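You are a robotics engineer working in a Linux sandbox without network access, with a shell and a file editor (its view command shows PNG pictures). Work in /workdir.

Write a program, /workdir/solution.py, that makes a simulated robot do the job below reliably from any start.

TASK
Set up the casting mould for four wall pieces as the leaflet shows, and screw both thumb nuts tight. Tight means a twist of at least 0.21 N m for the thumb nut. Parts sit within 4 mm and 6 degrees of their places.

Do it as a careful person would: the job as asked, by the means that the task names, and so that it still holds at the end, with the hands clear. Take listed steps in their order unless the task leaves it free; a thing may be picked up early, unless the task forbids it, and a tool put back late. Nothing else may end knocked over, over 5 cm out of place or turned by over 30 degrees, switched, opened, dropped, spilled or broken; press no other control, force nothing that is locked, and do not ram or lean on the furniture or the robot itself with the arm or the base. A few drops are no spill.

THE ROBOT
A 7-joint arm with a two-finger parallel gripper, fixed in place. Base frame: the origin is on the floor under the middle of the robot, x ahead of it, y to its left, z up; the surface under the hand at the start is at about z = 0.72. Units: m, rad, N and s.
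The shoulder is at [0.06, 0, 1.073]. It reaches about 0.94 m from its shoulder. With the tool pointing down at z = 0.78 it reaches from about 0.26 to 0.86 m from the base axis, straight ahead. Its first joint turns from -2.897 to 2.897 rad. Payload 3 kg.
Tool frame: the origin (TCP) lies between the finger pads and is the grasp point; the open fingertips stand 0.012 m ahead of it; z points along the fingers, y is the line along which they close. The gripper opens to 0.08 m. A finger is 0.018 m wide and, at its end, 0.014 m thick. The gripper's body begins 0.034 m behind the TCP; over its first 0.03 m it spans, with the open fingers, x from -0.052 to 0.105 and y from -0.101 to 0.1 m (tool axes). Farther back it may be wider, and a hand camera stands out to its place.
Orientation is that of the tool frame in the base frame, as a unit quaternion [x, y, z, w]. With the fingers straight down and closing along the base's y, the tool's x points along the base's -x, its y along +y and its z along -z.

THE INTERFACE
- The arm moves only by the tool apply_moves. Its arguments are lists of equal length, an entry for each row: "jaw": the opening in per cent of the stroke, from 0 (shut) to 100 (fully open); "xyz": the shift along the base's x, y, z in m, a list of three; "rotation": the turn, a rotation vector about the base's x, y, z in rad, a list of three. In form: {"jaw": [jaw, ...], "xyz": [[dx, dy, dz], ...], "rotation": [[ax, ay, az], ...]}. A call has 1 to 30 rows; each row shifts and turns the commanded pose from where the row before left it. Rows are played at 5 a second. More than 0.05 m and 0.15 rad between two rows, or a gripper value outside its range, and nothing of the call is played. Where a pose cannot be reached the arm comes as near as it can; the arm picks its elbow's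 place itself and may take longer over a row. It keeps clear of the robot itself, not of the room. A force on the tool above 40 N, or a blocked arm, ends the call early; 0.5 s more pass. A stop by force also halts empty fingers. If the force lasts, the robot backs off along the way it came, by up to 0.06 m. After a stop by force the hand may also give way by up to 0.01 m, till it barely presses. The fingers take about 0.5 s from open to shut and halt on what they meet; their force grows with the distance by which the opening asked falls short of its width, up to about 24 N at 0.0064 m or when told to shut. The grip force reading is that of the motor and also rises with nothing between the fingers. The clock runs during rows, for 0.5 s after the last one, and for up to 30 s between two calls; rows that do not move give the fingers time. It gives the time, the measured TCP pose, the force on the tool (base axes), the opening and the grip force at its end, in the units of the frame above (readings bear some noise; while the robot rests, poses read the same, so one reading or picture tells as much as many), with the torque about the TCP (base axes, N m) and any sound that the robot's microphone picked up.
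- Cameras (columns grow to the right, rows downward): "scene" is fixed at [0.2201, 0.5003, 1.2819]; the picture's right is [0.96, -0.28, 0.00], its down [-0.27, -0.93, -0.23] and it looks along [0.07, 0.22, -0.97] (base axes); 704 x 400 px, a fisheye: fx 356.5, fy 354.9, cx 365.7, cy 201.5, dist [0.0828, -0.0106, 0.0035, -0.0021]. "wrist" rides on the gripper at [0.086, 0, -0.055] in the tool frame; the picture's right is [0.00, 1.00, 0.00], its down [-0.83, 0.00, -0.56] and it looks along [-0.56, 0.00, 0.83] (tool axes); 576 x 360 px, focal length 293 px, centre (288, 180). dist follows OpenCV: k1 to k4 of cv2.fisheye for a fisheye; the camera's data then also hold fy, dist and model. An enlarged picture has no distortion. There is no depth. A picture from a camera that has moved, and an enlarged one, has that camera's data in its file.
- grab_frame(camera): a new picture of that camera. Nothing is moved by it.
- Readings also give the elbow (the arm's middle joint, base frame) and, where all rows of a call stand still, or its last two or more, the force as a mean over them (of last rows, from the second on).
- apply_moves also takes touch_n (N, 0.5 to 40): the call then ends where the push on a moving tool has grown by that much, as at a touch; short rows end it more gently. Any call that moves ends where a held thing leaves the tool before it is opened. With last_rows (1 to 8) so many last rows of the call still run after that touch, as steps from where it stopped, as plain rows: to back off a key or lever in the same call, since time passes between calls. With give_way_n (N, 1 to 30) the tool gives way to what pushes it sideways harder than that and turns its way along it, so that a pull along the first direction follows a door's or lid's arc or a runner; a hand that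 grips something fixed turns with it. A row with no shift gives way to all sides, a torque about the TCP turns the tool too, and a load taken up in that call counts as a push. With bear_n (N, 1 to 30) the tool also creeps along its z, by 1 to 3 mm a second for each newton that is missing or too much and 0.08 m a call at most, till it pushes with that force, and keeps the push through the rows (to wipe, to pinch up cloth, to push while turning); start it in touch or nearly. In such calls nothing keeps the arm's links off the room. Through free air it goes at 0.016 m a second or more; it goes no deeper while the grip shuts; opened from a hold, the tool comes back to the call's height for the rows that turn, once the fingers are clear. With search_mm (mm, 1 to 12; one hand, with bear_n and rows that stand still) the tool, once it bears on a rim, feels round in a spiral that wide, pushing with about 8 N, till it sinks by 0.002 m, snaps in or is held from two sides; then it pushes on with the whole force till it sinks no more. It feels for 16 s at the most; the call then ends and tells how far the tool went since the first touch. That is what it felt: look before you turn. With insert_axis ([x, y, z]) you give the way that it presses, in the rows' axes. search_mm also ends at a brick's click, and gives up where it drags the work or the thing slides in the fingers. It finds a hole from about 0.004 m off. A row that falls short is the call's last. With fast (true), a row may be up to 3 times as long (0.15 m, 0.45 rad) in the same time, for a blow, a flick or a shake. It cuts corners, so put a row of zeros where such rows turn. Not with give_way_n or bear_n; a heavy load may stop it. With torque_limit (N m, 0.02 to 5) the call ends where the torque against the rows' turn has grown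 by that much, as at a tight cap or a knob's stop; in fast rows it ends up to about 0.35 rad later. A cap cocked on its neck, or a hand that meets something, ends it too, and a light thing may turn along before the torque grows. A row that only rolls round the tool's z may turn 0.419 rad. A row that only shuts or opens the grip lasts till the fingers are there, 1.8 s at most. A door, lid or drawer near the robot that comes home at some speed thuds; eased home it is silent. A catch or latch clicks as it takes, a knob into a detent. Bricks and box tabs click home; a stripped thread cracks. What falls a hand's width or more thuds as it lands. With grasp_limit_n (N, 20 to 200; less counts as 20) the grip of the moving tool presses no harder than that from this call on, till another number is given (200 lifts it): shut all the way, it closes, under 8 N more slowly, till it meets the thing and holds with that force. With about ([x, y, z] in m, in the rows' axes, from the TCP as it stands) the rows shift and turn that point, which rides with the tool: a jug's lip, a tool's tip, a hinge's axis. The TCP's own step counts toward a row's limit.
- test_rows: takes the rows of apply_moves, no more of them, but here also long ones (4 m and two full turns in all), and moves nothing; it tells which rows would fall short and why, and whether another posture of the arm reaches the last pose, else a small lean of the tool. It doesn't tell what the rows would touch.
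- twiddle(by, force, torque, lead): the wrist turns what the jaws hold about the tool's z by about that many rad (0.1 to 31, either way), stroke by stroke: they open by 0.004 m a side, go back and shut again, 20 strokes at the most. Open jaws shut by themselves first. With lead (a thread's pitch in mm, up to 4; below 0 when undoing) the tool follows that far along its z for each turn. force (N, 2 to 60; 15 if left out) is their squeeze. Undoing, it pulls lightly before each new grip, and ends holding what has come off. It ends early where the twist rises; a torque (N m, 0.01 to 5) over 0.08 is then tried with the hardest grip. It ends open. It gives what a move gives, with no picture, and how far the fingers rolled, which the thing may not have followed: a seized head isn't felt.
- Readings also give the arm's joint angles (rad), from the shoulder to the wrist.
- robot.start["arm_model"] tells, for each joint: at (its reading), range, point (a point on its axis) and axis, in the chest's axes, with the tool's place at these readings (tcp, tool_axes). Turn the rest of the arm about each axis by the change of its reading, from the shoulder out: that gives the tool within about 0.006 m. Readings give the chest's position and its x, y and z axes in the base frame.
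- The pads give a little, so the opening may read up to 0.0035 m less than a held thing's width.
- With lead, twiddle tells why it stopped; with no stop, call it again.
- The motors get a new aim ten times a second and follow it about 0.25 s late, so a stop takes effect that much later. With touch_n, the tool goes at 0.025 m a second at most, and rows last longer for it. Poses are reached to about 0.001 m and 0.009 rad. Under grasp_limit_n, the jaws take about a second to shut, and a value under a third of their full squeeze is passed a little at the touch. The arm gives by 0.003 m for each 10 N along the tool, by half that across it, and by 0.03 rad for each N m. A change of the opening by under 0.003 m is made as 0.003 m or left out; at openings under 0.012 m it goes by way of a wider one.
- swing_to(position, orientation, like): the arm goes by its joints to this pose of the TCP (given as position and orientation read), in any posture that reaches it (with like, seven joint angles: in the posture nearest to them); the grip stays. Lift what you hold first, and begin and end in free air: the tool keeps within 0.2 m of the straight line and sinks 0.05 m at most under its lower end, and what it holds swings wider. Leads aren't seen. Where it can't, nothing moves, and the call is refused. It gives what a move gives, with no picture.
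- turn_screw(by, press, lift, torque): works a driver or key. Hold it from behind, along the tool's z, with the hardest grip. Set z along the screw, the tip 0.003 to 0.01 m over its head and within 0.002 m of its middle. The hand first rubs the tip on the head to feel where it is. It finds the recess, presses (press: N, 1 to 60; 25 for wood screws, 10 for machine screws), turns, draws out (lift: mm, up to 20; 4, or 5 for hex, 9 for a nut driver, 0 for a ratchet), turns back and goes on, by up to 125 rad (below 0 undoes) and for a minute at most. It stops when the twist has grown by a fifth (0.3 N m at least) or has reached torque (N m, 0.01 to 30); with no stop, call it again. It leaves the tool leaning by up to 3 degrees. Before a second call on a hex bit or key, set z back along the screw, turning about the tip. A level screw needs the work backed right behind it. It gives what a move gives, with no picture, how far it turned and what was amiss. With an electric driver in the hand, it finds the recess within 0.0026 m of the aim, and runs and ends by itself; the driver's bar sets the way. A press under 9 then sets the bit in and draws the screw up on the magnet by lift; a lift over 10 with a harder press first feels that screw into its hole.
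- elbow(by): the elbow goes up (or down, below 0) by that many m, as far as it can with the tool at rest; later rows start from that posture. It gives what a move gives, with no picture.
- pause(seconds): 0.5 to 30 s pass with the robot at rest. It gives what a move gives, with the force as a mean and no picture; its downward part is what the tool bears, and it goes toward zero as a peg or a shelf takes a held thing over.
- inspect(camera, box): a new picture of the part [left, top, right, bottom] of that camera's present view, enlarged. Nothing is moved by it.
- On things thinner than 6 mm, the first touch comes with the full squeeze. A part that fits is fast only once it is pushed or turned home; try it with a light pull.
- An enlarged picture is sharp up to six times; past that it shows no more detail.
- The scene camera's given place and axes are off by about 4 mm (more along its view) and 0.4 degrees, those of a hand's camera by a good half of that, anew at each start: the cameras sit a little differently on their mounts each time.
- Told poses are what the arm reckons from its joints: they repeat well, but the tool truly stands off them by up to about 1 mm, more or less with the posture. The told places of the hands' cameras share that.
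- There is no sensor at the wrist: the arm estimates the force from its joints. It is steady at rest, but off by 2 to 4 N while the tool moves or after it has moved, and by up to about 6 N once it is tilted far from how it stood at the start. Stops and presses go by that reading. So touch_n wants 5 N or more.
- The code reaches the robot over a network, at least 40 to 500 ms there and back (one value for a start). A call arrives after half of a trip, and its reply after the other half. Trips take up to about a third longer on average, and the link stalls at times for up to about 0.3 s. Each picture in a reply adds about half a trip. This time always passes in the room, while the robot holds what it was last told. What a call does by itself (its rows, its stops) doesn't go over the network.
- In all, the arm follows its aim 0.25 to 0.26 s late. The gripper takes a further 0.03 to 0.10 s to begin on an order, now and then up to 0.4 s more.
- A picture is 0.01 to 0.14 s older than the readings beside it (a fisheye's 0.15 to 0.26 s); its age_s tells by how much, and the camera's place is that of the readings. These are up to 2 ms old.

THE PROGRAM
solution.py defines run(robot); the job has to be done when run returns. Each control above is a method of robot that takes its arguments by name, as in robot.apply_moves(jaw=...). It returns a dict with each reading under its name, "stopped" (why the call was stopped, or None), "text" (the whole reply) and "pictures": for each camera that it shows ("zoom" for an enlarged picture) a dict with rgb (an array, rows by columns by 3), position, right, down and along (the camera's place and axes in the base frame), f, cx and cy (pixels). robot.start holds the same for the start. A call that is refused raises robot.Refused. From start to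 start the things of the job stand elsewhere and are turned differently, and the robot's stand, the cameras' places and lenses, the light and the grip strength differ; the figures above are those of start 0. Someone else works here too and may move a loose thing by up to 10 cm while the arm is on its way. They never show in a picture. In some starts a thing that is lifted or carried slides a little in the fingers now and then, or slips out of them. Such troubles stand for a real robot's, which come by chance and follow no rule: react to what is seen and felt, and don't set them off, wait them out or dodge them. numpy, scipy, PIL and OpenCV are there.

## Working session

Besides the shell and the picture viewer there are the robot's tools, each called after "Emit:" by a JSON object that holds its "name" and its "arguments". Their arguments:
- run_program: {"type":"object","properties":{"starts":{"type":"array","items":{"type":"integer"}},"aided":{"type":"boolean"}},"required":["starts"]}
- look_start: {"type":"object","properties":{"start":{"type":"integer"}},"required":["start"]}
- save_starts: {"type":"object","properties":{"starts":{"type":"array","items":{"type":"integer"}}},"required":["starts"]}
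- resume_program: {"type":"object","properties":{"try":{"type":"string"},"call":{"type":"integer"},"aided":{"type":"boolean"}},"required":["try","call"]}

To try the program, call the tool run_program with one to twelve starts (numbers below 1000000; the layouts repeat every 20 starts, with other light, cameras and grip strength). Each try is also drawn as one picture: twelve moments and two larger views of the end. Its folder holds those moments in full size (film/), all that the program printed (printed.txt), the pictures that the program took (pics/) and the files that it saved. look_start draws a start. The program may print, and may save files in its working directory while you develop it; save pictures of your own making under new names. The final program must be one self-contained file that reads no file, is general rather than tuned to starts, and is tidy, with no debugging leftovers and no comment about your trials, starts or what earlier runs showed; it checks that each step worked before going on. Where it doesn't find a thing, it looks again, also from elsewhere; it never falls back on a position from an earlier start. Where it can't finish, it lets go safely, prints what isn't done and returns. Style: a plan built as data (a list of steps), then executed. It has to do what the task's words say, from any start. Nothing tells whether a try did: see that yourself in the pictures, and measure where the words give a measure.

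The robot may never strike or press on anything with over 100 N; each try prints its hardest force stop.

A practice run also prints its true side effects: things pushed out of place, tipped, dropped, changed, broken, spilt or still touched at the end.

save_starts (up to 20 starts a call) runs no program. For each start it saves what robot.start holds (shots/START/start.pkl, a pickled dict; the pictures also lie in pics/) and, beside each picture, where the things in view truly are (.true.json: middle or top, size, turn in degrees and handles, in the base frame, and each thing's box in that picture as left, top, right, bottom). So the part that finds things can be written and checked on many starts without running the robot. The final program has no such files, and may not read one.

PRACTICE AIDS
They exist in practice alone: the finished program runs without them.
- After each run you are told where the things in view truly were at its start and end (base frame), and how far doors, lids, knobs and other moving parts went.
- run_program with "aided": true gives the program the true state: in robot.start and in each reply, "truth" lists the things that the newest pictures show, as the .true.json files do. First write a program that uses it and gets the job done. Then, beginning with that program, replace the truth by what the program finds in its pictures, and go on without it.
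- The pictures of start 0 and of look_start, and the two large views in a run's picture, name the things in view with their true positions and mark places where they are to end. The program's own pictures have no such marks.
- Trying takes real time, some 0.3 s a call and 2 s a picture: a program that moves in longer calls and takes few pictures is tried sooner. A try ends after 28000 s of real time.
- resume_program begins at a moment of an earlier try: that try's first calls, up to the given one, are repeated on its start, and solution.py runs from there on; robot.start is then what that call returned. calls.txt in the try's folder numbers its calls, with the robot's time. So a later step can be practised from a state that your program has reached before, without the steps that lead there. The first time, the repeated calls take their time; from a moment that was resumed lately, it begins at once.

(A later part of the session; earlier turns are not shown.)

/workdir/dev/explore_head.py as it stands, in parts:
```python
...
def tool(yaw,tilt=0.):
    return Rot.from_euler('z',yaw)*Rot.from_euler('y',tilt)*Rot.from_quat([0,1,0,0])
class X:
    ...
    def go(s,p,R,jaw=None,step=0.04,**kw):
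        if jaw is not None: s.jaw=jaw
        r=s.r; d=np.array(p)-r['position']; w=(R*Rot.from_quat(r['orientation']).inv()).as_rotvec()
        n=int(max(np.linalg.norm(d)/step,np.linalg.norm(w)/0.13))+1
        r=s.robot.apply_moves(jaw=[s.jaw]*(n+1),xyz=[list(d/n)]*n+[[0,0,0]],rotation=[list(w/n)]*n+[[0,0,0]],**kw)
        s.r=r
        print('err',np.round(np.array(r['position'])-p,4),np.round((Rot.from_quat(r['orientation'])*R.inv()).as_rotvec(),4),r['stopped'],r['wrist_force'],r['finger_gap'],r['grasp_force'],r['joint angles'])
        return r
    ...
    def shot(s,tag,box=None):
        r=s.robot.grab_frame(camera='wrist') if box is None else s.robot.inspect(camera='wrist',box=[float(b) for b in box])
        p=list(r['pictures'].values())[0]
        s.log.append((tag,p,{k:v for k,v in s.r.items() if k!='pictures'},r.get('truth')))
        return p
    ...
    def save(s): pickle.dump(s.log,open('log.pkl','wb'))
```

View /workdir/pics/a.png

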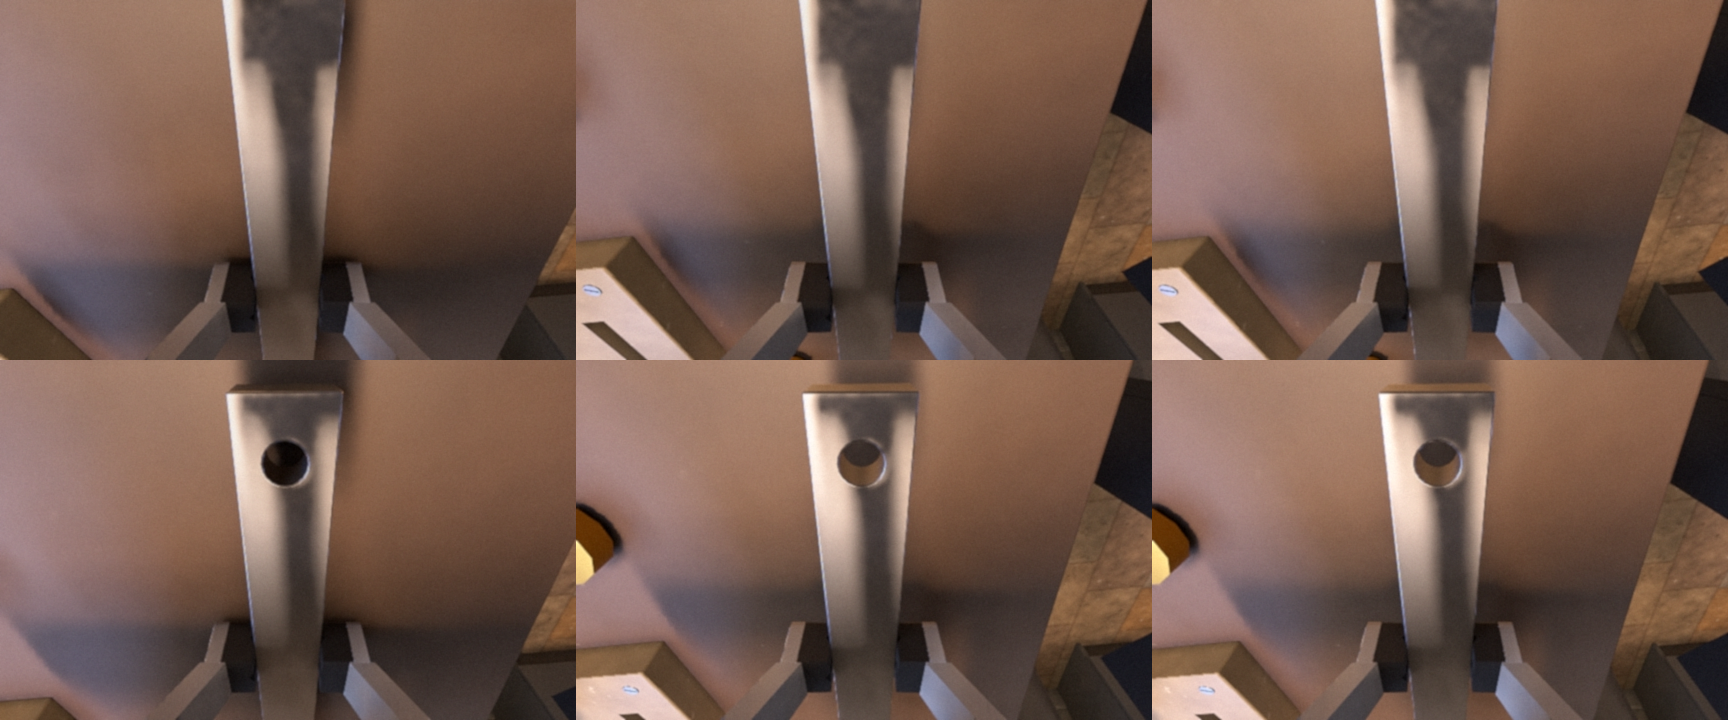

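```bash
cd /workdir; cat dev/explore_head.py > solution.py; cat >> solution.py <<'EOF'
def run(robot):
    x=X(robot)
    b0=np.degrees(np.arctan2(x.r['position'][1],x.r['position'][0]))
    bs=[-70,-35,0,35,70]
    if b0>0: bs=bs[::-1]
    x.go(np.array(x.r['position'])+[0,0,0.08],tool(0),jaw=0)
    for b in bs:
        a=np.radians(b)
        R=tool(a,0.597-0.17)
        c=np.array([0.06+0.38*np.cos(a),0.38*np.sin(a),1.25])
        x.go(c-R.apply([0.086,0,-0.055]),R)
        p=x.shot('survey')
        for box in([0,0,288,180],[288,0,576,180],[0,150,288,330],[288,150,576,330]): x.shot('z',box)
    x.save()
EOF
```

```text
(no output)
```

Emit:
{"name": "run_program", "arguments": {"starts": [0,1,2,3,4,5,6,7,8,9], "aided": true}}

```text
start 0: the program ran to its end; ended at 16 s after 31 calls; force stops 0; side effects: none; picture: runs/008_start0/film.png
truly, at the start (base frame, m): mould side middle [0.256, 0.699, 0.756], turned -37.0 degrees; mould side middle [0.285, 0.738, 0.756], turned 143.0 degrees; mould plate middle [0.063, 0.638, 0.75], turned -40.0 degrees; mould plate middle [0.096, 0.609, 0.75], turned -40.0 degrees; mould plate middle [0.13, 0.581, 0.75], turned -40.0 degrees; mould plate middle [0.164, 0.553, 0.75], turned -40.0 degrees; mould plate middle [0.197, 0.524, 0.75], turned -40.0 degrees; wire cage middle [0.598, 0.309, 0.758], turned -42.0 degrees; wire cage middle [0.633, 0.277, 0.758], turned -42.0 degrees; wire cage middle [0.669, 0.245, 0.758], turned -42.0 degrees; wire cage middle [0.705, 0.212, 0.758], turned -42.0 degrees; clamp bar middle [0.374, 0.259, 0.726], turned -53.0 degrees; thumb nut middle [0.503, 0.281, 0.728], turned 119.0 degrees; thumb nut middle [0.333, 0.398, 0.728], turned 161.0 degrees; plate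 holder middle [0.13, 0.581, 0.727], turned -40.0 degrees; wash tile middle [-0.071, 0.707, 0.724], turned -42.0 degrees
truly, at the end (base frame, m): mould side middle [0.256, 0.699, 0.756], turned -37.0 degrees; mould side middle [0.285, 0.738, 0.756], turned 143.0 degrees; mould plate middle [0.063, 0.638, 0.75], turned -40.0 degrees; mould plate middle [0.096, 0.609, 0.75], turned -40.0 degrees; mould plate middle [0.13, 0.581, 0.75], turned -40.0 degrees; mould plate middle [0.164, 0.553, 0.75], turned -40.0 degrees; mould plate middle [0.197, 0.524, 0.75], turned -40.0 degrees; wire cage middle [0.598, 0.309, 0.758], turned -42.0 degrees; wire cage middle [0.633, 0.277, 0.758], turned -42.0 degrees; wire cage middle [0.669, 0.245, 0.758], turned -42.0 degrees; wire cage middle [0.705, 0.212, 0.758], turned -42.0 degrees; clamp bar middle [0.374, 0.259, 0.726], turned -53.0 degrees; thumb nut middle [0.503, 0.281, 0.728], turned 119.0 degrees; thumb nut middle [0.333, 0.398, 0.728], turned 161.0 degrees
err [ 0.     -0.0002  0.    ] [-0.002  0.     0.   ] None [0.7, 0.8, 0.4] 0.0 18.9 [1.161, -0.37, 0.365, 2.395, 0.147, 1.101, 1.436]
err [-0.0004 -0.      0.001 ] [ 0.0019  0.0021 -0.002 ] None [-0.6, 0.4, -1.1] 0.0 18.8 [1.141, -0.108, 0.075, 1.906, 0.009, 1.77, -0.007]
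err [-0.0003 -0.0002 -0.0002] [ 0.0015  0.0065 -0.0008] None [-0.7, 1.4, 0.6] 0.0 18.8 [0.819, -0.108, -0.199, 1.906, -0.01, 1.772, 0.014]
err [ 0.0003 -0.0008 -0.    ] [-0.0054 -0.004   0.0032] None [2.1, 1.4, -0.2] 0.0 18.8 [0.574, -0.129, -0.539, 1.909, -0.052, 1.765, 0.052]
err [-0.0003  0.0001 -0.0005] [-0.0014  0.0003  0.    ] None [0.8, 1.1, -0.5] 0.0 18.6 [0.302, -0.169, -0.848, 1.908, -0.087, 1.772, 0.099]
err [-0.0003  0.0003  0.0009] [-0.0014 -0.0025 -0.0035] None [-0.6, -0.4, 0.4] 0.0 18.6 [0.056, -0.302, -1.138, 1.902, -0.187, 1.792, 0.218]

start 1: the program ran to its end; ended at 25 s after 31 calls; force stops 0; side effects: none; picture: runs/008_start1/film.png
truly, at the start (base frame, m): mould side middle [0.281, 0.67, 0.756], turned -35.0 degrees; mould side middle [0.308, 0.71, 0.756], turned 145.0 degrees; mould plate middle [0.155, 0.641, 0.75], turned -41.0 degrees; mould plate middle [0.188, 0.612, 0.75], turned -41.0 degrees; mould plate middle [0.221, 0.583, 0.75], turned -41.0 degrees; mould plate middle [0.254, 0.554, 0.75], turned -41.0 degrees; mould plate middle [0.287, 0.524, 0.75], turned -41.0 degrees; wire cage middle [0.692, 0.439, 0.758], turned -73.0 degrees; wire cage middle [0.706, 0.393, 0.758], turned -73.0 degrees; wire cage middle [0.72, 0.347, 0.758], turned -73.0 degrees; wire cage middle [0.734, 0.301, 0.758], turned -73.0 degrees; clamp bar middle [0.166, 0.486, 0.726], turned -62.0 degrees; thumb nut middle [0.456, 0.272, 0.728], turned 93.0 degrees; thumb nut middle [0.85, 0.27, 0.728], turned -25.0 degrees; wash tile middle [0.0, 0.707, 0.724], turned -42.0 degrees; plate holder middle [0.221, 0.583, 0.727], turned -41.0 degrees
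truly, at the end (base frame, m): mould side middle [0.281, 0.67, 0.756], turned -35.0 degrees; mould side middle [0.308, 0.71, 0.756], turned 145.0 degrees; mould plate middle [0.155, 0.641, 0.75], turned -41.0 degrees; mould plate middle [0.188, 0.612, 0.75], turned -41.0 degrees; mould plate middle [0.221, 0.583, 0.75], turned -41.0 degrees; mould plate middle [0.254, 0.554, 0.75], turned -41.0 degrees; mould plate middle [0.287, 0.524, 0.75], turned -41.0 degrees; wire cage middle [0.692, 0.439, 0.758], turned -73.0 degrees; wire cage middle [0.706, 0.393, 0.758], turned -73.0 degrees; wire cage middle [0.72, 0.347, 0.758], turned -73.0 degrees; wire cage middle [0.734, 0.301, 0.758], turned -73.0 degrees; clamp bar middle [0.166, 0.486, 0.726], turned -62.0 degrees; thumb nut middle [0.456, 0.272, 0.728], turned 93.0 degrees; thumb nut middle [0.85, 0.27, 0.728], turned -25.0 degrees
err [0.0001 0.0002 0.0004] [-0.002  0.     0.   ] None [1.2, 1.7, -0.5] 0.0 21.9 [1.127, -0.19, 0.515, 2.215, 0.105, 1.098, 1.585]
err [-0.0006 -0.      0.0001] [ 0.0019  0.0021 -0.002 ] None [1.7, -0.1, -1.0] 0.0 21.7 [1.031, -0.11, 0.18, 1.908, 0.016, 1.768, -0.014]
err [ 0.0004 -0.0004 -0.0003] [-0.0003 -0.0023 -0.0013] None [0.4, 0.2, -0.4] 0.0 21.6 [0.716, -0.108, -0.099, 1.908, -0.009, 1.768, 0.009]
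err [-0.0002  0.0003 -0.0007] [ 0.002   0.0004 -0.0004] None [0.7, 1.7, -0.2] 0.0 21.5 [0.469, -0.119, -0.443, 1.908, -0.033, 1.77, 0.04]
err [ 0.0003  0.0002 -0.0004] [0.0014 0.0015 0.0016] None [0.4, 1.1, -1.0] 0.0 22.2 [0.152, -0.141, -0.714, 1.904, -0.065, 1.773, 0.072]
err [0.0001 0.0006 0.0009] [-0.0034  0.0014 -0.0025] None [0.1, 1.2, 0.0] 0.0 22.1 [-0.089, -0.234, -1.03, 1.906, -0.14, 1.782, 0.161]

start 2: the program ran to its end; ended at 16 s after 31 calls; force stops 0; side effects: none; picture: runs/008_start2/film.png
truly, at the start (base frame, m): mould side middle [0.26, 0.703, 0.756], turned -40.0 degrees; mould side middle [0.291, 0.74, 0.756], turned 140.0 degrees; mould plate middle [0.045, 0.589, 0.75], turned -10.0 degrees; mould plate middle [0.088, 0.581, 0.75], turned -10.0 degrees; mould plate middle [0.131, 0.574, 0.75], turned -10.0 degrees; mould plate middle [0.174, 0.566, 0.75], turned -10.0 degrees; mould plate middle [0.218, 0.558, 0.75], turned -10.0 degrees; wire cage middle [0.517, 0.317, 0.758], turned -30.0 degrees; wire cage middle [0.559, 0.293, 0.758], turned -30.0 degrees; wire cage middle [0.6, 0.269, 0.758], turned -30.0 degrees; wire cage middle [0.642, 0.244, 0.758], turned -30.0 degrees; clamp bar middle [0.271, 0.371, 0.726], turned 137.0 degrees; thumb nut middle [0.412, 0.159, 0.728], turned -71.0 degrees; thumb nut middle [0.678, 0.311, 0.728], turned -137.0 degrees; orange wall segment middle [0.659, -0.019, 0.766], turned -49.0 degrees; cage holder middle [0.579, 0.281, 0.746], turned -30.0 degrees
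truly, at the end (base frame, m): mould side middle [0.26, 0.703, 0.756], turned -40.0 degrees; mould side middle [0.291, 0.74, 0.756], turned 140.0 degrees; mould plate middle [0.045, 0.589, 0.75], turned -10.0 degrees; mould plate middle [0.088, 0.581, 0.75], turned -10.0 degrees; mould plate middle [0.131, 0.574, 0.75], turned -10.0 degrees; mould plate middle [0.174, 0.566, 0.75], turned -10.0 degrees; mould plate middle [0.218, 0.558, 0.75], turned -10.0 degrees; wire cage middle [0.517, 0.317, 0.758], turned -30.0 degrees; wire cage middle [0.559, 0.293, 0.758], turned -30.0 degrees; wire cage middle [0.6, 0.269, 0.758], turned -30.0 degrees; wire cage middle [0.642, 0.244, 0.758], turned -30.0 degrees; clamp bar middle [0.271, 0.371, 0.726], turned 137.0 degrees; thumb nut middle [0.412, 0.159, 0.728], turned -71.0 degrees; thumb nut middle [0.678, 0.311, 0.728], turned -137.0 degrees
err [ 0.0001 -0.0005  0.0004] [0.    0.002 0.   ] None [1.5, -0.8, -0.6] 0.0 31.1 [0.185, -0.442, 0.016, 2.466, 0.007, 1.119, 0.195]
err [ 0.0003  0.0009 -0.0009] [ 0.0036 -0.0038 -0.0009] None [1.2, -0.5, 0.5] 0.0 31.1 [0.677, -0.124, 0.513, 1.909, 0.042, 1.763, -0.045]
err [ 0.0003 -0.0003 -0.0005] [-0.0013  0.004   0.0026] None [1.9, 0.1, 2.4] 0.0 31.1 [0.386, -0.106, 0.213, 1.904, 0.016, 1.772, -0.021]
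err [-0.0003 -0.0006  0.0009] [ 0.0007 -0.004  -0.0063] None [-0.3, 2.4, 0.5] 0.0 31.3 [0.089, -0.112, -0.087, 1.909, -0.003, 1.766, 0.01]
err [-0.0009  0.0008 -0.0004] [0.0028 0.0031 0.0055] None [1.1, 0.4, 1.4] 0.0 30.4 [-0.202, -0.117, -0.386, 1.908, -0.03, 1.773, 0.03]
err [-0.0002 -0.0003  0.0011] [0.0016 0.0002 0.0002] None [-0.7, 0.0, 1.2] 0.0 30.8 [-0.494, -0.138, -0.684, 1.901, -0.059, 1.777, 0.068]

start 3: the program ran to its end; ended at 16 s after 31 calls; force stops 0; side effects: none; picture: runs/008_start3/film.png
truly, at the start (base frame, m): mould side middle [0.092, 0.706, 0.756], turned -26.0 degrees; mould side middle [0.113, 0.749, 0.756], turned 154.0 degrees; mould plate middle [-0.039, 0.555, 0.75], turned -14.0 degrees; mould plate middle [0.003, 0.544, 0.75], turned -14.0 degrees; mould plate middle [0.046, 0.534, 0.75], turned -14.0 degrees; mould plate middle [0.089, 0.524, 0.75], turned -14.0 degrees; mould plate middle [0.132, 0.513, 0.75], turned -14.0 degrees; wire cage middle [0.545, 0.411, 0.758], turned -20.0 degrees; wire cage middle [0.59, 0.394, 0.758], turned -20.0 degrees; wire cage middle [0.635, 0.378, 0.758], turned -20.0 degrees; wire cage middle [0.68, 0.361, 0.758], turned -20.0 degrees; clamp bar middle [0.246, 0.349, 0.726], turned 141.0 degrees; thumb nut middle [0.183, 0.296, 0.728], turned -155.0 degrees; thumb nut middle [0.426, 0.38, 0.728], turned -77.0 degrees; orange wall segment middle [0.553, 0.016, 0.766], turned -49.0 degrees; blue wall segment middle [0.617, 0.079, 0.766], turned -41.0 degrees
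truly, at the end (base frame, m): mould side middle [0.092, 0.706, 0.756], turned -26.0 degrees; mould side middle [0.113, 0.749, 0.756], turned 154.0 degrees; mould plate middle [-0.039, 0.555, 0.75], turned -14.0 degrees; mould plate middle [0.003, 0.544, 0.75], turned -14.0 degrees; mould plate middle [0.046, 0.534, 0.75], turned -14.0 degrees; mould plate middle [0.089, 0.524, 0.75], turned -14.0 degrees; mould plate middle [0.132, 0.513, 0.75], turned -14.0 degrees; wire cage middle [0.545, 0.411, 0.758], turned -20.0 degrees; wire cage middle [0.59, 0.394, 0.758], turned -20.0 degrees; wire cage middle [0.635, 0.378, 0.758], turned -20.0 degrees; wire cage middle [0.68, 0.361, 0.758], turned -20.0 degrees; clamp bar middle [0.246, 0.349, 0.726], turned 141.0 degrees; thumb nut middle [0.183, 0.296, 0.728], turned -155.0 degrees; thumb nut middle [0.426, 0.38, 0.728], turned -77.0 degrees
err [-0.0005  0.0004  0.0005] [0.    0.002 0.002] None [1.7, 1.2, 1.2] 0.0 30.2 [0.38, -0.576, 0.03, 2.512, 0.017, 1.208, 0.398]
err [ 0.001   0.0004 -0.0004] [-0.0008 -0.005  -0.0032] None [4.7, -1.0, -0.1] 0.0 30.3 [0.799, -0.115, 0.4, 1.906, 0.028, 1.768, -0.031]
err [-0.0001 -0.0006  0.0001] [0.0084 0.0005 0.0026] None [2.0, 1.4, -0.3] 0.0 30.1 [0.499, -0.112, 0.103, 1.911, 0.012, 1.765, -0.016]
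err [ 0.0006 -0.0005 -0.0001] [-0.0039  0.0106  0.0008] None [1.0, 0.7, -0.5] 0.0 30.3 [0.195, -0.101, -0.187, 1.899, -0.014, 1.778, 0.016]
err [-0.0004  0.001   0.0002] [-0.0006 -0.0086 -0.0026] None [1.9, 2.4, 1.0] 0.0 30.5 [-0.105, -0.131, -0.476, 1.915, -0.037, 1.761, 0.047]
err [0.0001 0.0004 0.0005] [-0.0003  0.001   0.0017] None [4.7, 0.6, -0.6] 0.0 30.8 [-0.335, -0.162, -0.824, 1.904, -0.084, 1.775, 0.094]

start 4: the program ran to its end; ended at 16 s after 31 calls; force stops 0; side effects: none; picture: runs/008_start4/film.png
truly, at the start (base frame, m): mould side middle [0.313, 0.757, 0.756], turned -40.0 degrees; mould side middle [0.344, 0.794, 0.756], turned 140.0 degrees; mould plate middle [0.105, 0.698, 0.75], turned -29.0 degrees; mould plate middle [0.143, 0.676, 0.75], turned -29.0 degrees; mould plate middle [0.181, 0.655, 0.75], turned -29.0 degrees; mould plate middle [0.22, 0.633, 0.75], turned -29.0 degrees; mould plate middle [0.258, 0.612, 0.75], turned -29.0 degrees; wire cage middle [0.601, 0.319, 0.758], turned -66.0 degrees; wire cage middle [0.621, 0.275, 0.758], turned -66.0 degrees; wire cage middle [0.641, 0.231, 0.758], turned -66.0 degrees; wire cage middle [0.66, 0.187, 0.758], turned -66.0 degrees; clamp bar middle [0.355, 0.466, 0.726], turned -42.0 degrees; thumb nut middle [0.481, 0.341, 0.728], turned -100.0 degrees; thumb nut middle [0.68, 0.447, 0.728], turned -86.0 degrees
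truly, at the end (base frame, m): mould side middle [0.313, 0.757, 0.756], turned -40.0 degrees; mould side middle [0.344, 0.794, 0.756], turned 140.0 degrees; mould plate middle [0.105, 0.698, 0.75], turned -29.0 degrees; mould plate middle [0.143, 0.676, 0.75], turned -29.0 degrees; mould plate middle [0.181, 0.655, 0.75], turned -29.0 degrees; mould plate middle [0.22, 0.633, 0.75], turned -29.0 degrees; mould plate middle [0.258, 0.612, 0.75], turned -29.0 degrees; wire cage middle [0.601, 0.319, 0.758], turned -66.0 degrees; wire cage middle [0.621, 0.275, 0.758], turned -66.0 degrees; wire cage middle [0.641, 0.231, 0.758], turned -66.0 degrees; wire cage middle [0.66, 0.187, 0.758], turned -66.0 degrees; clamp bar middle [0.355, 0.466, 0.726], turned -42.0 degrees; thumb nut middle [0.481, 0.341, 0.728], turned -100.0 degrees; thumb nut middle [0.68, 0.447, 0.728], turned -86.0 degrees
err [0.0008 0.0002 0.0002] [0. 0. 0.] None [0.2, 0.1, -0.3] 0.0 21.2 [1.129, -0.614, 0.447, 2.313, 0.257, 1.4, 1.459]
err [-0.0003 -0.0006  0.0002] [-0.0011  0.0011  0.0041] None [-1.7, 0.2, 0.3] 0.0 20.0 [1.126, -0.108, 0.093, 1.908, 0.005, 1.77, -0.01]
err [0.0001 0.0003 0.0004] [-0.0003  0.0014 -0.0063] None [-0.9, 1.9, -0.1] 0.0 20.6 [0.803, -0.106, -0.183, 1.904, -0.01, 1.772, 0.021]
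err [-0.0008  0.0001 -0.0002] [-0.0015 -0.0079  0.0024] None [-1.1, 0.7, -0.3] 0.0 20.6 [0.557, -0.133, -0.522, 1.915, -0.049, 1.761, 0.052]
err [ 0.0002 -0.     -0.0008] [ 0.0019  0.0059 -0.0025] None [-2.0, 0.7, 0.8] 0.0 20.9 [0.286, -0.157, -0.836, 1.902, -0.08, 1.777, 0.096]
err [-0.0002 -0.0002  0.0001] [0.0029 0.0007 0.0059] None [-1.4, 0.2, 0.4] 0.0 20.8 [0.047, -0.286, -1.134, 1.899, -0.18, 1.794, 0.197]

start 5: the program ran to its end; ended at 15 s after 31 calls; force stops 0; side effects: none; picture: runs/008_start5/film.png
truly, at the start (base frame, m): mould side middle [0.191, 0.764, 0.756], turned -19.0 degrees; mould side middle [0.207, 0.809, 0.756], turned 161.0 degrees; mould plate middle [0.048, 0.706, 0.75], turned -44.0 degrees; mould plate middle [0.079, 0.676, 0.75], turned -44.0 degrees; mould plate middle [0.111, 0.645, 0.75], turned -44.0 degrees; mould plate middle [0.143, 0.614, 0.75], turned -44.0 degrees; mould plate middle [0.174, 0.584, 0.75], turned -44.0 degrees; wire cage middle [0.618, 0.466, 0.758], turned -74.0 degrees; wire cage middle [0.631, 0.42, 0.758], turned -74.0 degrees; wire cage middle [0.645, 0.374, 0.758], turned -74.0 degrees; wire cage middle [0.658, 0.328, 0.758], turned -74.0 degrees; clamp bar middle [0.526, 0.273, 0.726], turned 134.0 degrees; thumb nut middle [0.362, 0.274, 0.728], turned 153.0 degrees; thumb nut middle [0.257, 0.459, 0.728], turned -95.0 degrees; plate holder middle [0.111, 0.645, 0.727], turned -44.0 degrees
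truly, at the end (base frame, m): mould side middle [0.191, 0.764, 0.756], turned -19.0 degrees; mould side middle [0.207, 0.809, 0.756], turned 161.0 degrees; mould plate middle [0.048, 0.706, 0.75], turned -44.0 degrees; mould plate middle [0.079, 0.676, 0.75], turned -44.0 degrees; mould plate middle [0.111, 0.645, 0.75], turned -44.0 degrees; mould plate middle [0.143, 0.614, 0.75], turned -44.0 degrees; mould plate middle [0.174, 0.584, 0.75], turned -44.0 degrees; wire cage middle [0.618, 0.466, 0.758], turned -74.0 degrees; wire cage middle [0.631, 0.42, 0.758], turned -74.0 degrees; wire cage middle [0.645, 0.374, 0.758], turned -74.0 degrees; wire cage middle [0.658, 0.328, 0.758], turned -74.0 degrees; clamp bar middle [0.526, 0.273, 0.726], turned 134.0 degrees; thumb nut middle [0.362, 0.274, 0.728], turned 153.0 degrees; thumb nut middle [0.257, 0.459, 0.728], turned -95.0 degrees
err [ 0.0002 -0.0007 -0.0001] [0.004 0.    0.   ] None [-0.8, 0.9, 0.0] 0.0 24.6 [0.803, -0.363, 0.878, 2.063, 0.286, 1.325, 1.576]
err [0.0003 0.0012 0.0001] [-0.0008  0.0026 -0.0019] None [-0.6, -1.0, 0.7] 0.0 24.4 [0.773, -0.112, 0.426, 1.901, 0.033, 1.773, -0.037]
err [-0.0004 -0.0003  0.0008] [-0.0013 -0.0026  0.0028] None [-0.9, 0.8, 0.8] 0.0 24.8 [0.475, -0.11, 0.131, 1.908, 0.007, 1.77, -0.01]
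err [-0.0004  0.0011 -0.0003] [-0.0039 -0.0016  0.0008] None [-0.9, 2.2, 0.0] 0.0 24.7 [0.173, -0.11, -0.161, 1.909, -0.014, 1.766, 0.017]
err [-0.0003  0.0004 -0.0004] [ 0.0042 -0.0014 -0.0012] None [-1.3, 2.0, 0.5] 0.0 24.7 [-0.127, -0.12, -0.457, 1.908, -0.033, 1.77, 0.04]
err [0.0006 0.     0.0005] [ 0.0033 -0.0034 -0.0023] None [0.2, 2.2, -1.1] 0.0 24.8 [-0.365, -0.155, -0.801, 1.902, -0.073, 1.775, 0.089]

start 6: the program ran to its end; ended at 16 s after 31 calls; force stops 0; side effects: none; picture: runs/008_start6/film.png
truly, at the start (base frame, m): mould side middle [0.56, 0.263, 0.756], turned -108.0 degrees; mould side middle [0.606, 0.249, 0.756], turned 72.0 degrees; mould plate middle [0.391, 0.31, 0.75], turned -73.0 degrees; mould plate middle [0.403, 0.268, 0.75], turned -73.0 degrees; mould plate middle [0.416, 0.226, 0.75], turned -73.0 degrees; mould plate middle [0.429, 0.184, 0.75], turned -73.0 degrees; mould plate middle [0.442, 0.142, 0.75], turned -73.0 degrees; wire cage middle [0.588, -0.239, 0.758], turned -93.0 degrees; wire cage middle [0.586, -0.287, 0.758], turned -93.0 degrees; wire cage middle [0.583, -0.335, 0.758], turned -93.0 degrees; wire cage middle [0.58, -0.383, 0.758], turned -93.0 degrees; clamp bar middle [0.398, -0.114, 0.726], turned -88.0 degrees; thumb nut middle [0.441, -0.357, 0.728], turned 45.0 degrees; thumb nut middle [0.412, -0.415, 0.728], turned 5.0 degrees; cage holder middle [0.584, -0.311, 0.746], turned -93.0 degrees; orange wall segment middle [0.403, -0.579, 0.766], turned -94.0 degrees
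truly, at the end (base frame, m): mould side middle [0.56, 0.263, 0.756], turned -108.0 degrees; mould side middle [0.606, 0.249, 0.756], turned 72.0 degrees; mould plate middle [0.391, 0.31, 0.75], turned -73.0 degrees; mould plate middle [0.403, 0.268, 0.75], turned -73.0 degrees; mould plate middle [0.416, 0.226, 0.75], turned -73.0 degrees; mould plate middle [0.429, 0.184, 0.75], turned -73.0 degrees; mould plate middle [0.442, 0.142, 0.75], turned -73.0 degrees; wire cage middle [0.588, -0.239, 0.758], turned -93.0 degrees; wire cage middle [0.586, -0.287, 0.758], turned -93.0 degrees; wire cage middle [0.583, -0.335, 0.758], turned -93.0 degrees; wire cage middle [0.58, -0.383, 0.758], turned -93.0 degrees; clamp bar middle [0.398, -0.114, 0.726], turned -88.0 degrees; thumb nut middle [0.441, -0.357, 0.728], turned 45.0 degrees; thumb nut middle [0.412, -0.415, 0.728], turned 5.0 degrees
err [-0.0004  0.0006  0.0003] [0.    0.002 0.   ] None [-0.9, -0.2, -0.4] 0.0 29.3 [-0.757, -0.346, -0.035, 2.356, -0.014, 1.131, -0.785]
err [ 0.0001 -0.0005 -0.0007] [-0.0052 -0.0046 -0.0036] None [-1.4, -0.2, -0.1] 0.0 28.7 [-1.019, -0.112, -0.194, 1.911, -0.012, 1.761, 0.019]
err [0.0006 0.0001 0.0005] [-0.0005  0.0082  0.0028] None [-1.8, -0.4, -0.4] 0.0 29.2 [-0.702, -0.101, 0.089, 1.899, 0.002, 1.777, -0.005]
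err [ 0.0002 -0.0003 -0.0005] [ 0.002   0.0004 -0.0004] None [-1.0, -0.2, 0.8] 0.0 28.5 [-0.466, -0.117, 0.44, 1.908, 0.037, 1.768, -0.042]
err [-0.0007 -0.0005  0.0004] [ 0.0005 -0.0045 -0.0018] None [-1.1, 0.1, -0.3] 0.0 28.9 [-0.148, -0.148, 0.71, 1.909, 0.065, 1.77, -0.073]
err [0.0005 0.0002 0.0001] [-0.0004  0.0053 -0.0025] None [-0.8, -0.9, 0.3] 0.0 28.6 [0.101, -0.216, 1.023, 1.901, 0.131, 1.782, -0.147]

start 7: the program ran to its end; ended at 15 s after 31 calls; force stops 0; side effects: none; picture: runs/008_start7/film.png
truly, at the start (base frame, m): mould side middle [0.515, 0.346, 0.756], turned -90.0 degrees; mould side middle [0.563, 0.346, 0.756], turned 90.0 degrees; mould plate middle [0.367, 0.356, 0.75], turned -83.0 degrees; mould plate middle [0.372, 0.313, 0.75], turned -83.0 degrees; mould plate middle [0.377, 0.269, 0.75], turned -83.0 degrees; mould plate middle [0.382, 0.225, 0.75], turned -83.0 degrees; mould plate middle [0.387, 0.181, 0.75], turned -83.0 degrees; wire cage middle [0.437, -0.136, 0.758], turned -107.0 degrees; wire cage middle [0.423, -0.182, 0.758], turned -107.0 degrees; wire cage middle [0.409, -0.228, 0.758], turned -107.0 degrees; wire cage middle [0.395, -0.274, 0.758], turned -107.0 degrees; clamp bar middle [0.623, -0.044, 0.726], turned -96.0 degrees; thumb nut middle [0.56, -0.127, 0.728], turned -9.0 degrees; thumb nut middle [0.382, -0.023, 0.728], turned -148.0 degrees; plate holder middle [0.377, 0.269, 0.727], turned -83.0 degrees; side holder middle [0.539, 0.346, 0.727], turned -90.0 degrees
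truly, at the end (base frame, m): mould side middle [0.515, 0.346, 0.756], turned -90.0 degrees; mould side middle [0.563, 0.346, 0.756], turned 90.0 degrees; mould plate middle [0.367, 0.356, 0.75], turned -83.0 degrees; mould plate middle [0.372, 0.313, 0.75], turned -83.0 degrees; mould plate middle [0.377, 0.269, 0.75], turned -83.0 degrees; mould plate middle [0.382, 0.225, 0.75], turned -83.0 degrees; mould plate middle [0.387, 0.181, 0.75], turned -83.0 degrees; wire cage middle [0.437, -0.136, 0.758], turned -107.0 degrees; wire cage middle [0.423, -0.182, 0.758], turned -107.0 degrees; wire cage middle [0.409, -0.228, 0.758], turned -107.0 degrees; wire cage middle [0.395, -0.274, 0.758], turned -107.0 degrees; clamp bar middle [0.623, -0.044, 0.726], turned -96.0 degrees; thumb nut middle [0.56, -0.127, 0.728], turned -9.0 degrees; thumb nut middle [0.382, -0.023, 0.728], turned -148.0 degrees; orange wall segment middle [0.353, -0.479, 0.766], turned -94.0 degrees
err [-0.0004 -0.0004  0.0002] [0. 0. 0.] None [0.8, 0.6, 0.2] 0.0 26.5 [0.442, -0.552, 0.038, 2.515, 0.023, 1.178, 0.466]
err [ 0.0005 -0.0002  0.0004] [0.002  0.0027 0.0007] None [1.1, 0.5, 1.5] 0.0 26.2 [0.838, -0.115, 0.361, 1.908, 0.031, 1.768, -0.035]
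err [ 0.0005  0.0003 -0.0004] [-0.0017  0.0009 -0.0041] None [-2.3, 1.1, 0.7] 0.0 26.7 [0.536, -0.105, 0.072, 1.904, 0.005, 1.77, -0.002]
err [-0.0001  0.0002  0.0005] [-0.0039 -0.0016  0.0008] None [-1.3, -0.8, -0.3] 0.0 25.9 [0.23, -0.11, -0.216, 1.906, -0.019, 1.768, 0.021]
err [-0.0003  0.0002 -0.0005] [ 0.0005 -0.0028  0.0038] None [-1.4, 0.0, 1.1] 0.0 26.1 [-0.073, -0.124, -0.506, 1.909, -0.042, 1.768, 0.045]
err [0.0007 0.0004 0.0004] [-0.0002 -0.0009 -0.0032] None [-0.9, 0.6, 2.3] 0.0 26.2 [-0.293, -0.173, -0.862, 1.906, -0.089, 1.773, 0.106]

start 8: the program ran to its end; ended at 16 s after 31 calls; force stops 0; side effects: none; picture: runs/008_start8/film.png
truly, at the start (base frame, m): mould side middle [0.668, -0.159, 0.756], turned -146.0 degrees; mould side middle [0.694, -0.199, 0.756], turned 34.0 degrees; mould plate middle [0.639, -0.004, 0.75], turned -164.0 degrees; mould plate middle [0.597, -0.016, 0.75], turned -164.0 degrees; mould plate middle [0.555, -0.028, 0.75], turned -164.0 degrees; mould plate middle [0.512, -0.04, 0.75], turned -164.0 degrees; mould plate middle [0.47, -0.053, 0.75], turned -164.0 degrees; wire cage middle [0.38, -0.547, 0.758], turned -145.0 degrees; wire cage middle [0.341, -0.575, 0.758], turned -145.0 degrees; wire cage middle [0.301, -0.602, 0.758], turned -145.0 degrees; wire cage middle [0.262, -0.63, 0.758], turned -145.0 degrees; clamp bar middle [0.146, -0.475, 0.726], turned 45.0 degrees; thumb nut middle [0.416, -0.23, 0.728], turned -96.0 degrees; thumb nut middle [0.175, -0.698, 0.728], turned 85.0 degrees; plate holder middle [0.555, -0.028, 0.727], turned -164.0 degrees; side holder middle [0.681, -0.179, 0.727], turned -146.0 degrees
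truly, at the end (base frame, m): mould side middle [0.668, -0.159, 0.756], turned -146.0 degrees; mould side middle [0.694, -0.199, 0.756], turned 34.0 degrees; mould plate middle [0.639, -0.004, 0.75], turned -164.0 degrees; mould plate middle [0.597, -0.016, 0.75], turned -164.0 degrees; mould plate middle [0.555, -0.028, 0.75], turned -164.0 degrees; mould plate middle [0.512, -0.04, 0.75], turned -164.0 degrees; mould plate middle [0.47, -0.053, 0.75], turned -164.0 degrees; wire cage middle [0.38, -0.547, 0.758], turned -145.0 degrees; wire cage middle [0.341, -0.575, 0.758], turned -145.0 degrees; wire cage middle [0.301, -0.602, 0.758], turned -145.0 degrees; wire cage middle [0.262, -0.63, 0.758], turned -145.0 degrees; clamp bar middle [0.146, -0.475, 0.726], turned 45.0 degrees; thumb nut middle [0.416, -0.23, 0.728], turned -96.0 degrees; thumb nut middle [0.175, -0.698, 0.728], turned 85.0 degrees
err [-0.0002  0.      0.0005] [0. 0. 0.] None [0.8, 1.0, -2.0] 0.0 30.7 [-0.257, -0.597, -0.023, 2.512, -0.014, 1.227, -0.272]
err [ 0.0005 -0.0002 -0.    ] [-0.0024 -0.0047 -0.001 ] None [-0.9, 0.3, -1.5] 0.0 30.0 [-0.717, -0.122, -0.476, 1.908, -0.035, 1.766, 0.044]
err [ 0.0001  0.0004 -0.0007] [-0.0009  0.0047 -0.004 ] None [-0.5, 0.6, -0.1] 0.0 30.2 [-0.422, -0.106, -0.178, 1.906, -0.014, 1.77, 0.019]
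err [-0.0006 -0.0005  0.0002] [0.0004 0.0023 0.002 ] None [-0.3, 0.3, -1.4] 0.0 30.5 [-0.124, -0.108, 0.117, 1.906, 0.007, 1.772, -0.012]
err [-0.0009  0.0004  0.0003] [-0.0003 -0.0023 -0.0013] None [-0.1, -0.2, -2.2] 0.0 30.0 [0.175, -0.12, 0.415, 1.908, 0.033, 1.768, -0.035]
err [ 0.0002 -0.0002  0.0006] [0.0021 0.0033 0.0034] None [0.0, 0.5, -1.6] 0.0 30.3 [0.464, -0.145, 0.709, 1.906, 0.068, 1.773, -0.08]

start 9: the program ran to its end; ended at 17 s after 31 calls; force stops 0; side effects: none; picture: runs/008_start9/film.png
truly, at the start (base frame, m): mould side middle [0.339, 0.608, 0.756], turned -50.0 degrees; mould side middle [0.376, 0.639, 0.756], turned 130.0 degrees; mould plate middle [0.15, 0.665, 0.75], turned -43.0 degrees; mould plate middle [0.182, 0.636, 0.75], turned -43.0 degrees; mould plate middle [0.214, 0.606, 0.75], turned -43.0 degrees; mould plate middle [0.246, 0.576, 0.75], turned -43.0 degrees; mould plate middle [0.279, 0.546, 0.75], turned -43.0 degrees; wire cage middle [0.706, 0.358, 0.758], turned -73.0 degrees; wire cage middle [0.72, 0.312, 0.758], turned -73.0 degrees; wire cage middle [0.734, 0.266, 0.758], turned -73.0 degrees; wire cage middle [0.747, 0.22, 0.758], turned -73.0 degrees; clamp bar middle [0.327, 0.305, 0.726], turned 131.0 degrees; thumb nut middle [0.712, 0.001, 0.728], turned 3.0 degrees; thumb nut middle [0.675, 0.145, 0.728], turned -50.0 degrees; plate holder middle [0.214, 0.606, 0.727], turned -43.0 degrees; wash tile middle [0.0, 0.636, 0.724], turned -42.0 degrees
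truly, at the end (base frame, m): mould side middle [0.339, 0.608, 0.756], turned -50.0 degrees; mould side middle [0.376, 0.639, 0.756], turned 130.0 degrees; mould plate middle [0.15, 0.665, 0.75], turned -43.0 degrees; mould plate middle [0.182, 0.636, 0.75], turned -43.0 degrees; mould plate middle [0.214, 0.606, 0.75], turned -43.0 degrees; mould plate middle [0.246, 0.576, 0.75], turned -43.0 degrees; mould plate middle [0.279, 0.546, 0.75], turned -43.0 degrees; wire cage middle [0.706, 0.358, 0.758], turned -73.0 degrees; wire cage middle [0.72, 0.312, 0.758], turned -73.0 degrees; wire cage middle [0.734, 0.266, 0.758], turned -73.0 degrees; wire cage middle [0.747, 0.22, 0.758], turned -73.0 degrees; clamp bar middle [0.327, 0.305, 0.726], turned 131.0 degrees; thumb nut middle [0.712, 0.001, 0.728], turned 3.0 degrees; thumb nut middle [0.675, 0.145, 0.728], turned -50.0 degrees
err [-0.0003 -0.0004  0.0002] [ 0.004  0.    -0.002] None [-0.3, 1.3, 0.3] 0.0 22.4 [1.323, -0.253, 0.086, 2.302, 0.024, 1.087, 1.395]
err [-0.      0.0006  0.0005] [-0.0006 -0.002  -0.0027] None [1.0, 0.8, -1.0] 0.0 22.7 [1.312, -0.105, -0.086, 1.902, -0.007, 1.772, 0.01]
err [-0.0004 -0.0008 -0.0003] [0.0015 0.0028 0.0042] None [-0.3, 1.6, -0.3] 0.0 22.7 [1.068, -0.119, -0.433, 1.908, -0.035, 1.77, 0.033]
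err [ 0.0002  0.0002 -0.0008] [-0.0043  0.0004 -0.0011] None [-0.5, 0.3, 0.7] 0.0 22.6 [0.787, -0.145, -0.735, 1.906, -0.07, 1.772, 0.082]
err [-0.0004  0.0002  0.0007] [ 0.0021 -0.0028  0.0009] None [0.0, 0.8, 1.0] 0.0 22.5 [0.529, -0.232, -1.038, 1.904, -0.134, 1.782, 0.155]
err [-0.0002  0.0001 -0.0004] [-0.0048  0.0013  0.0032] None [1.0, 0.6, 0.1] 0.0 23.0 [0.201, -0.424, -1.213, 1.899, -0.278, 1.817, 0.309]
```

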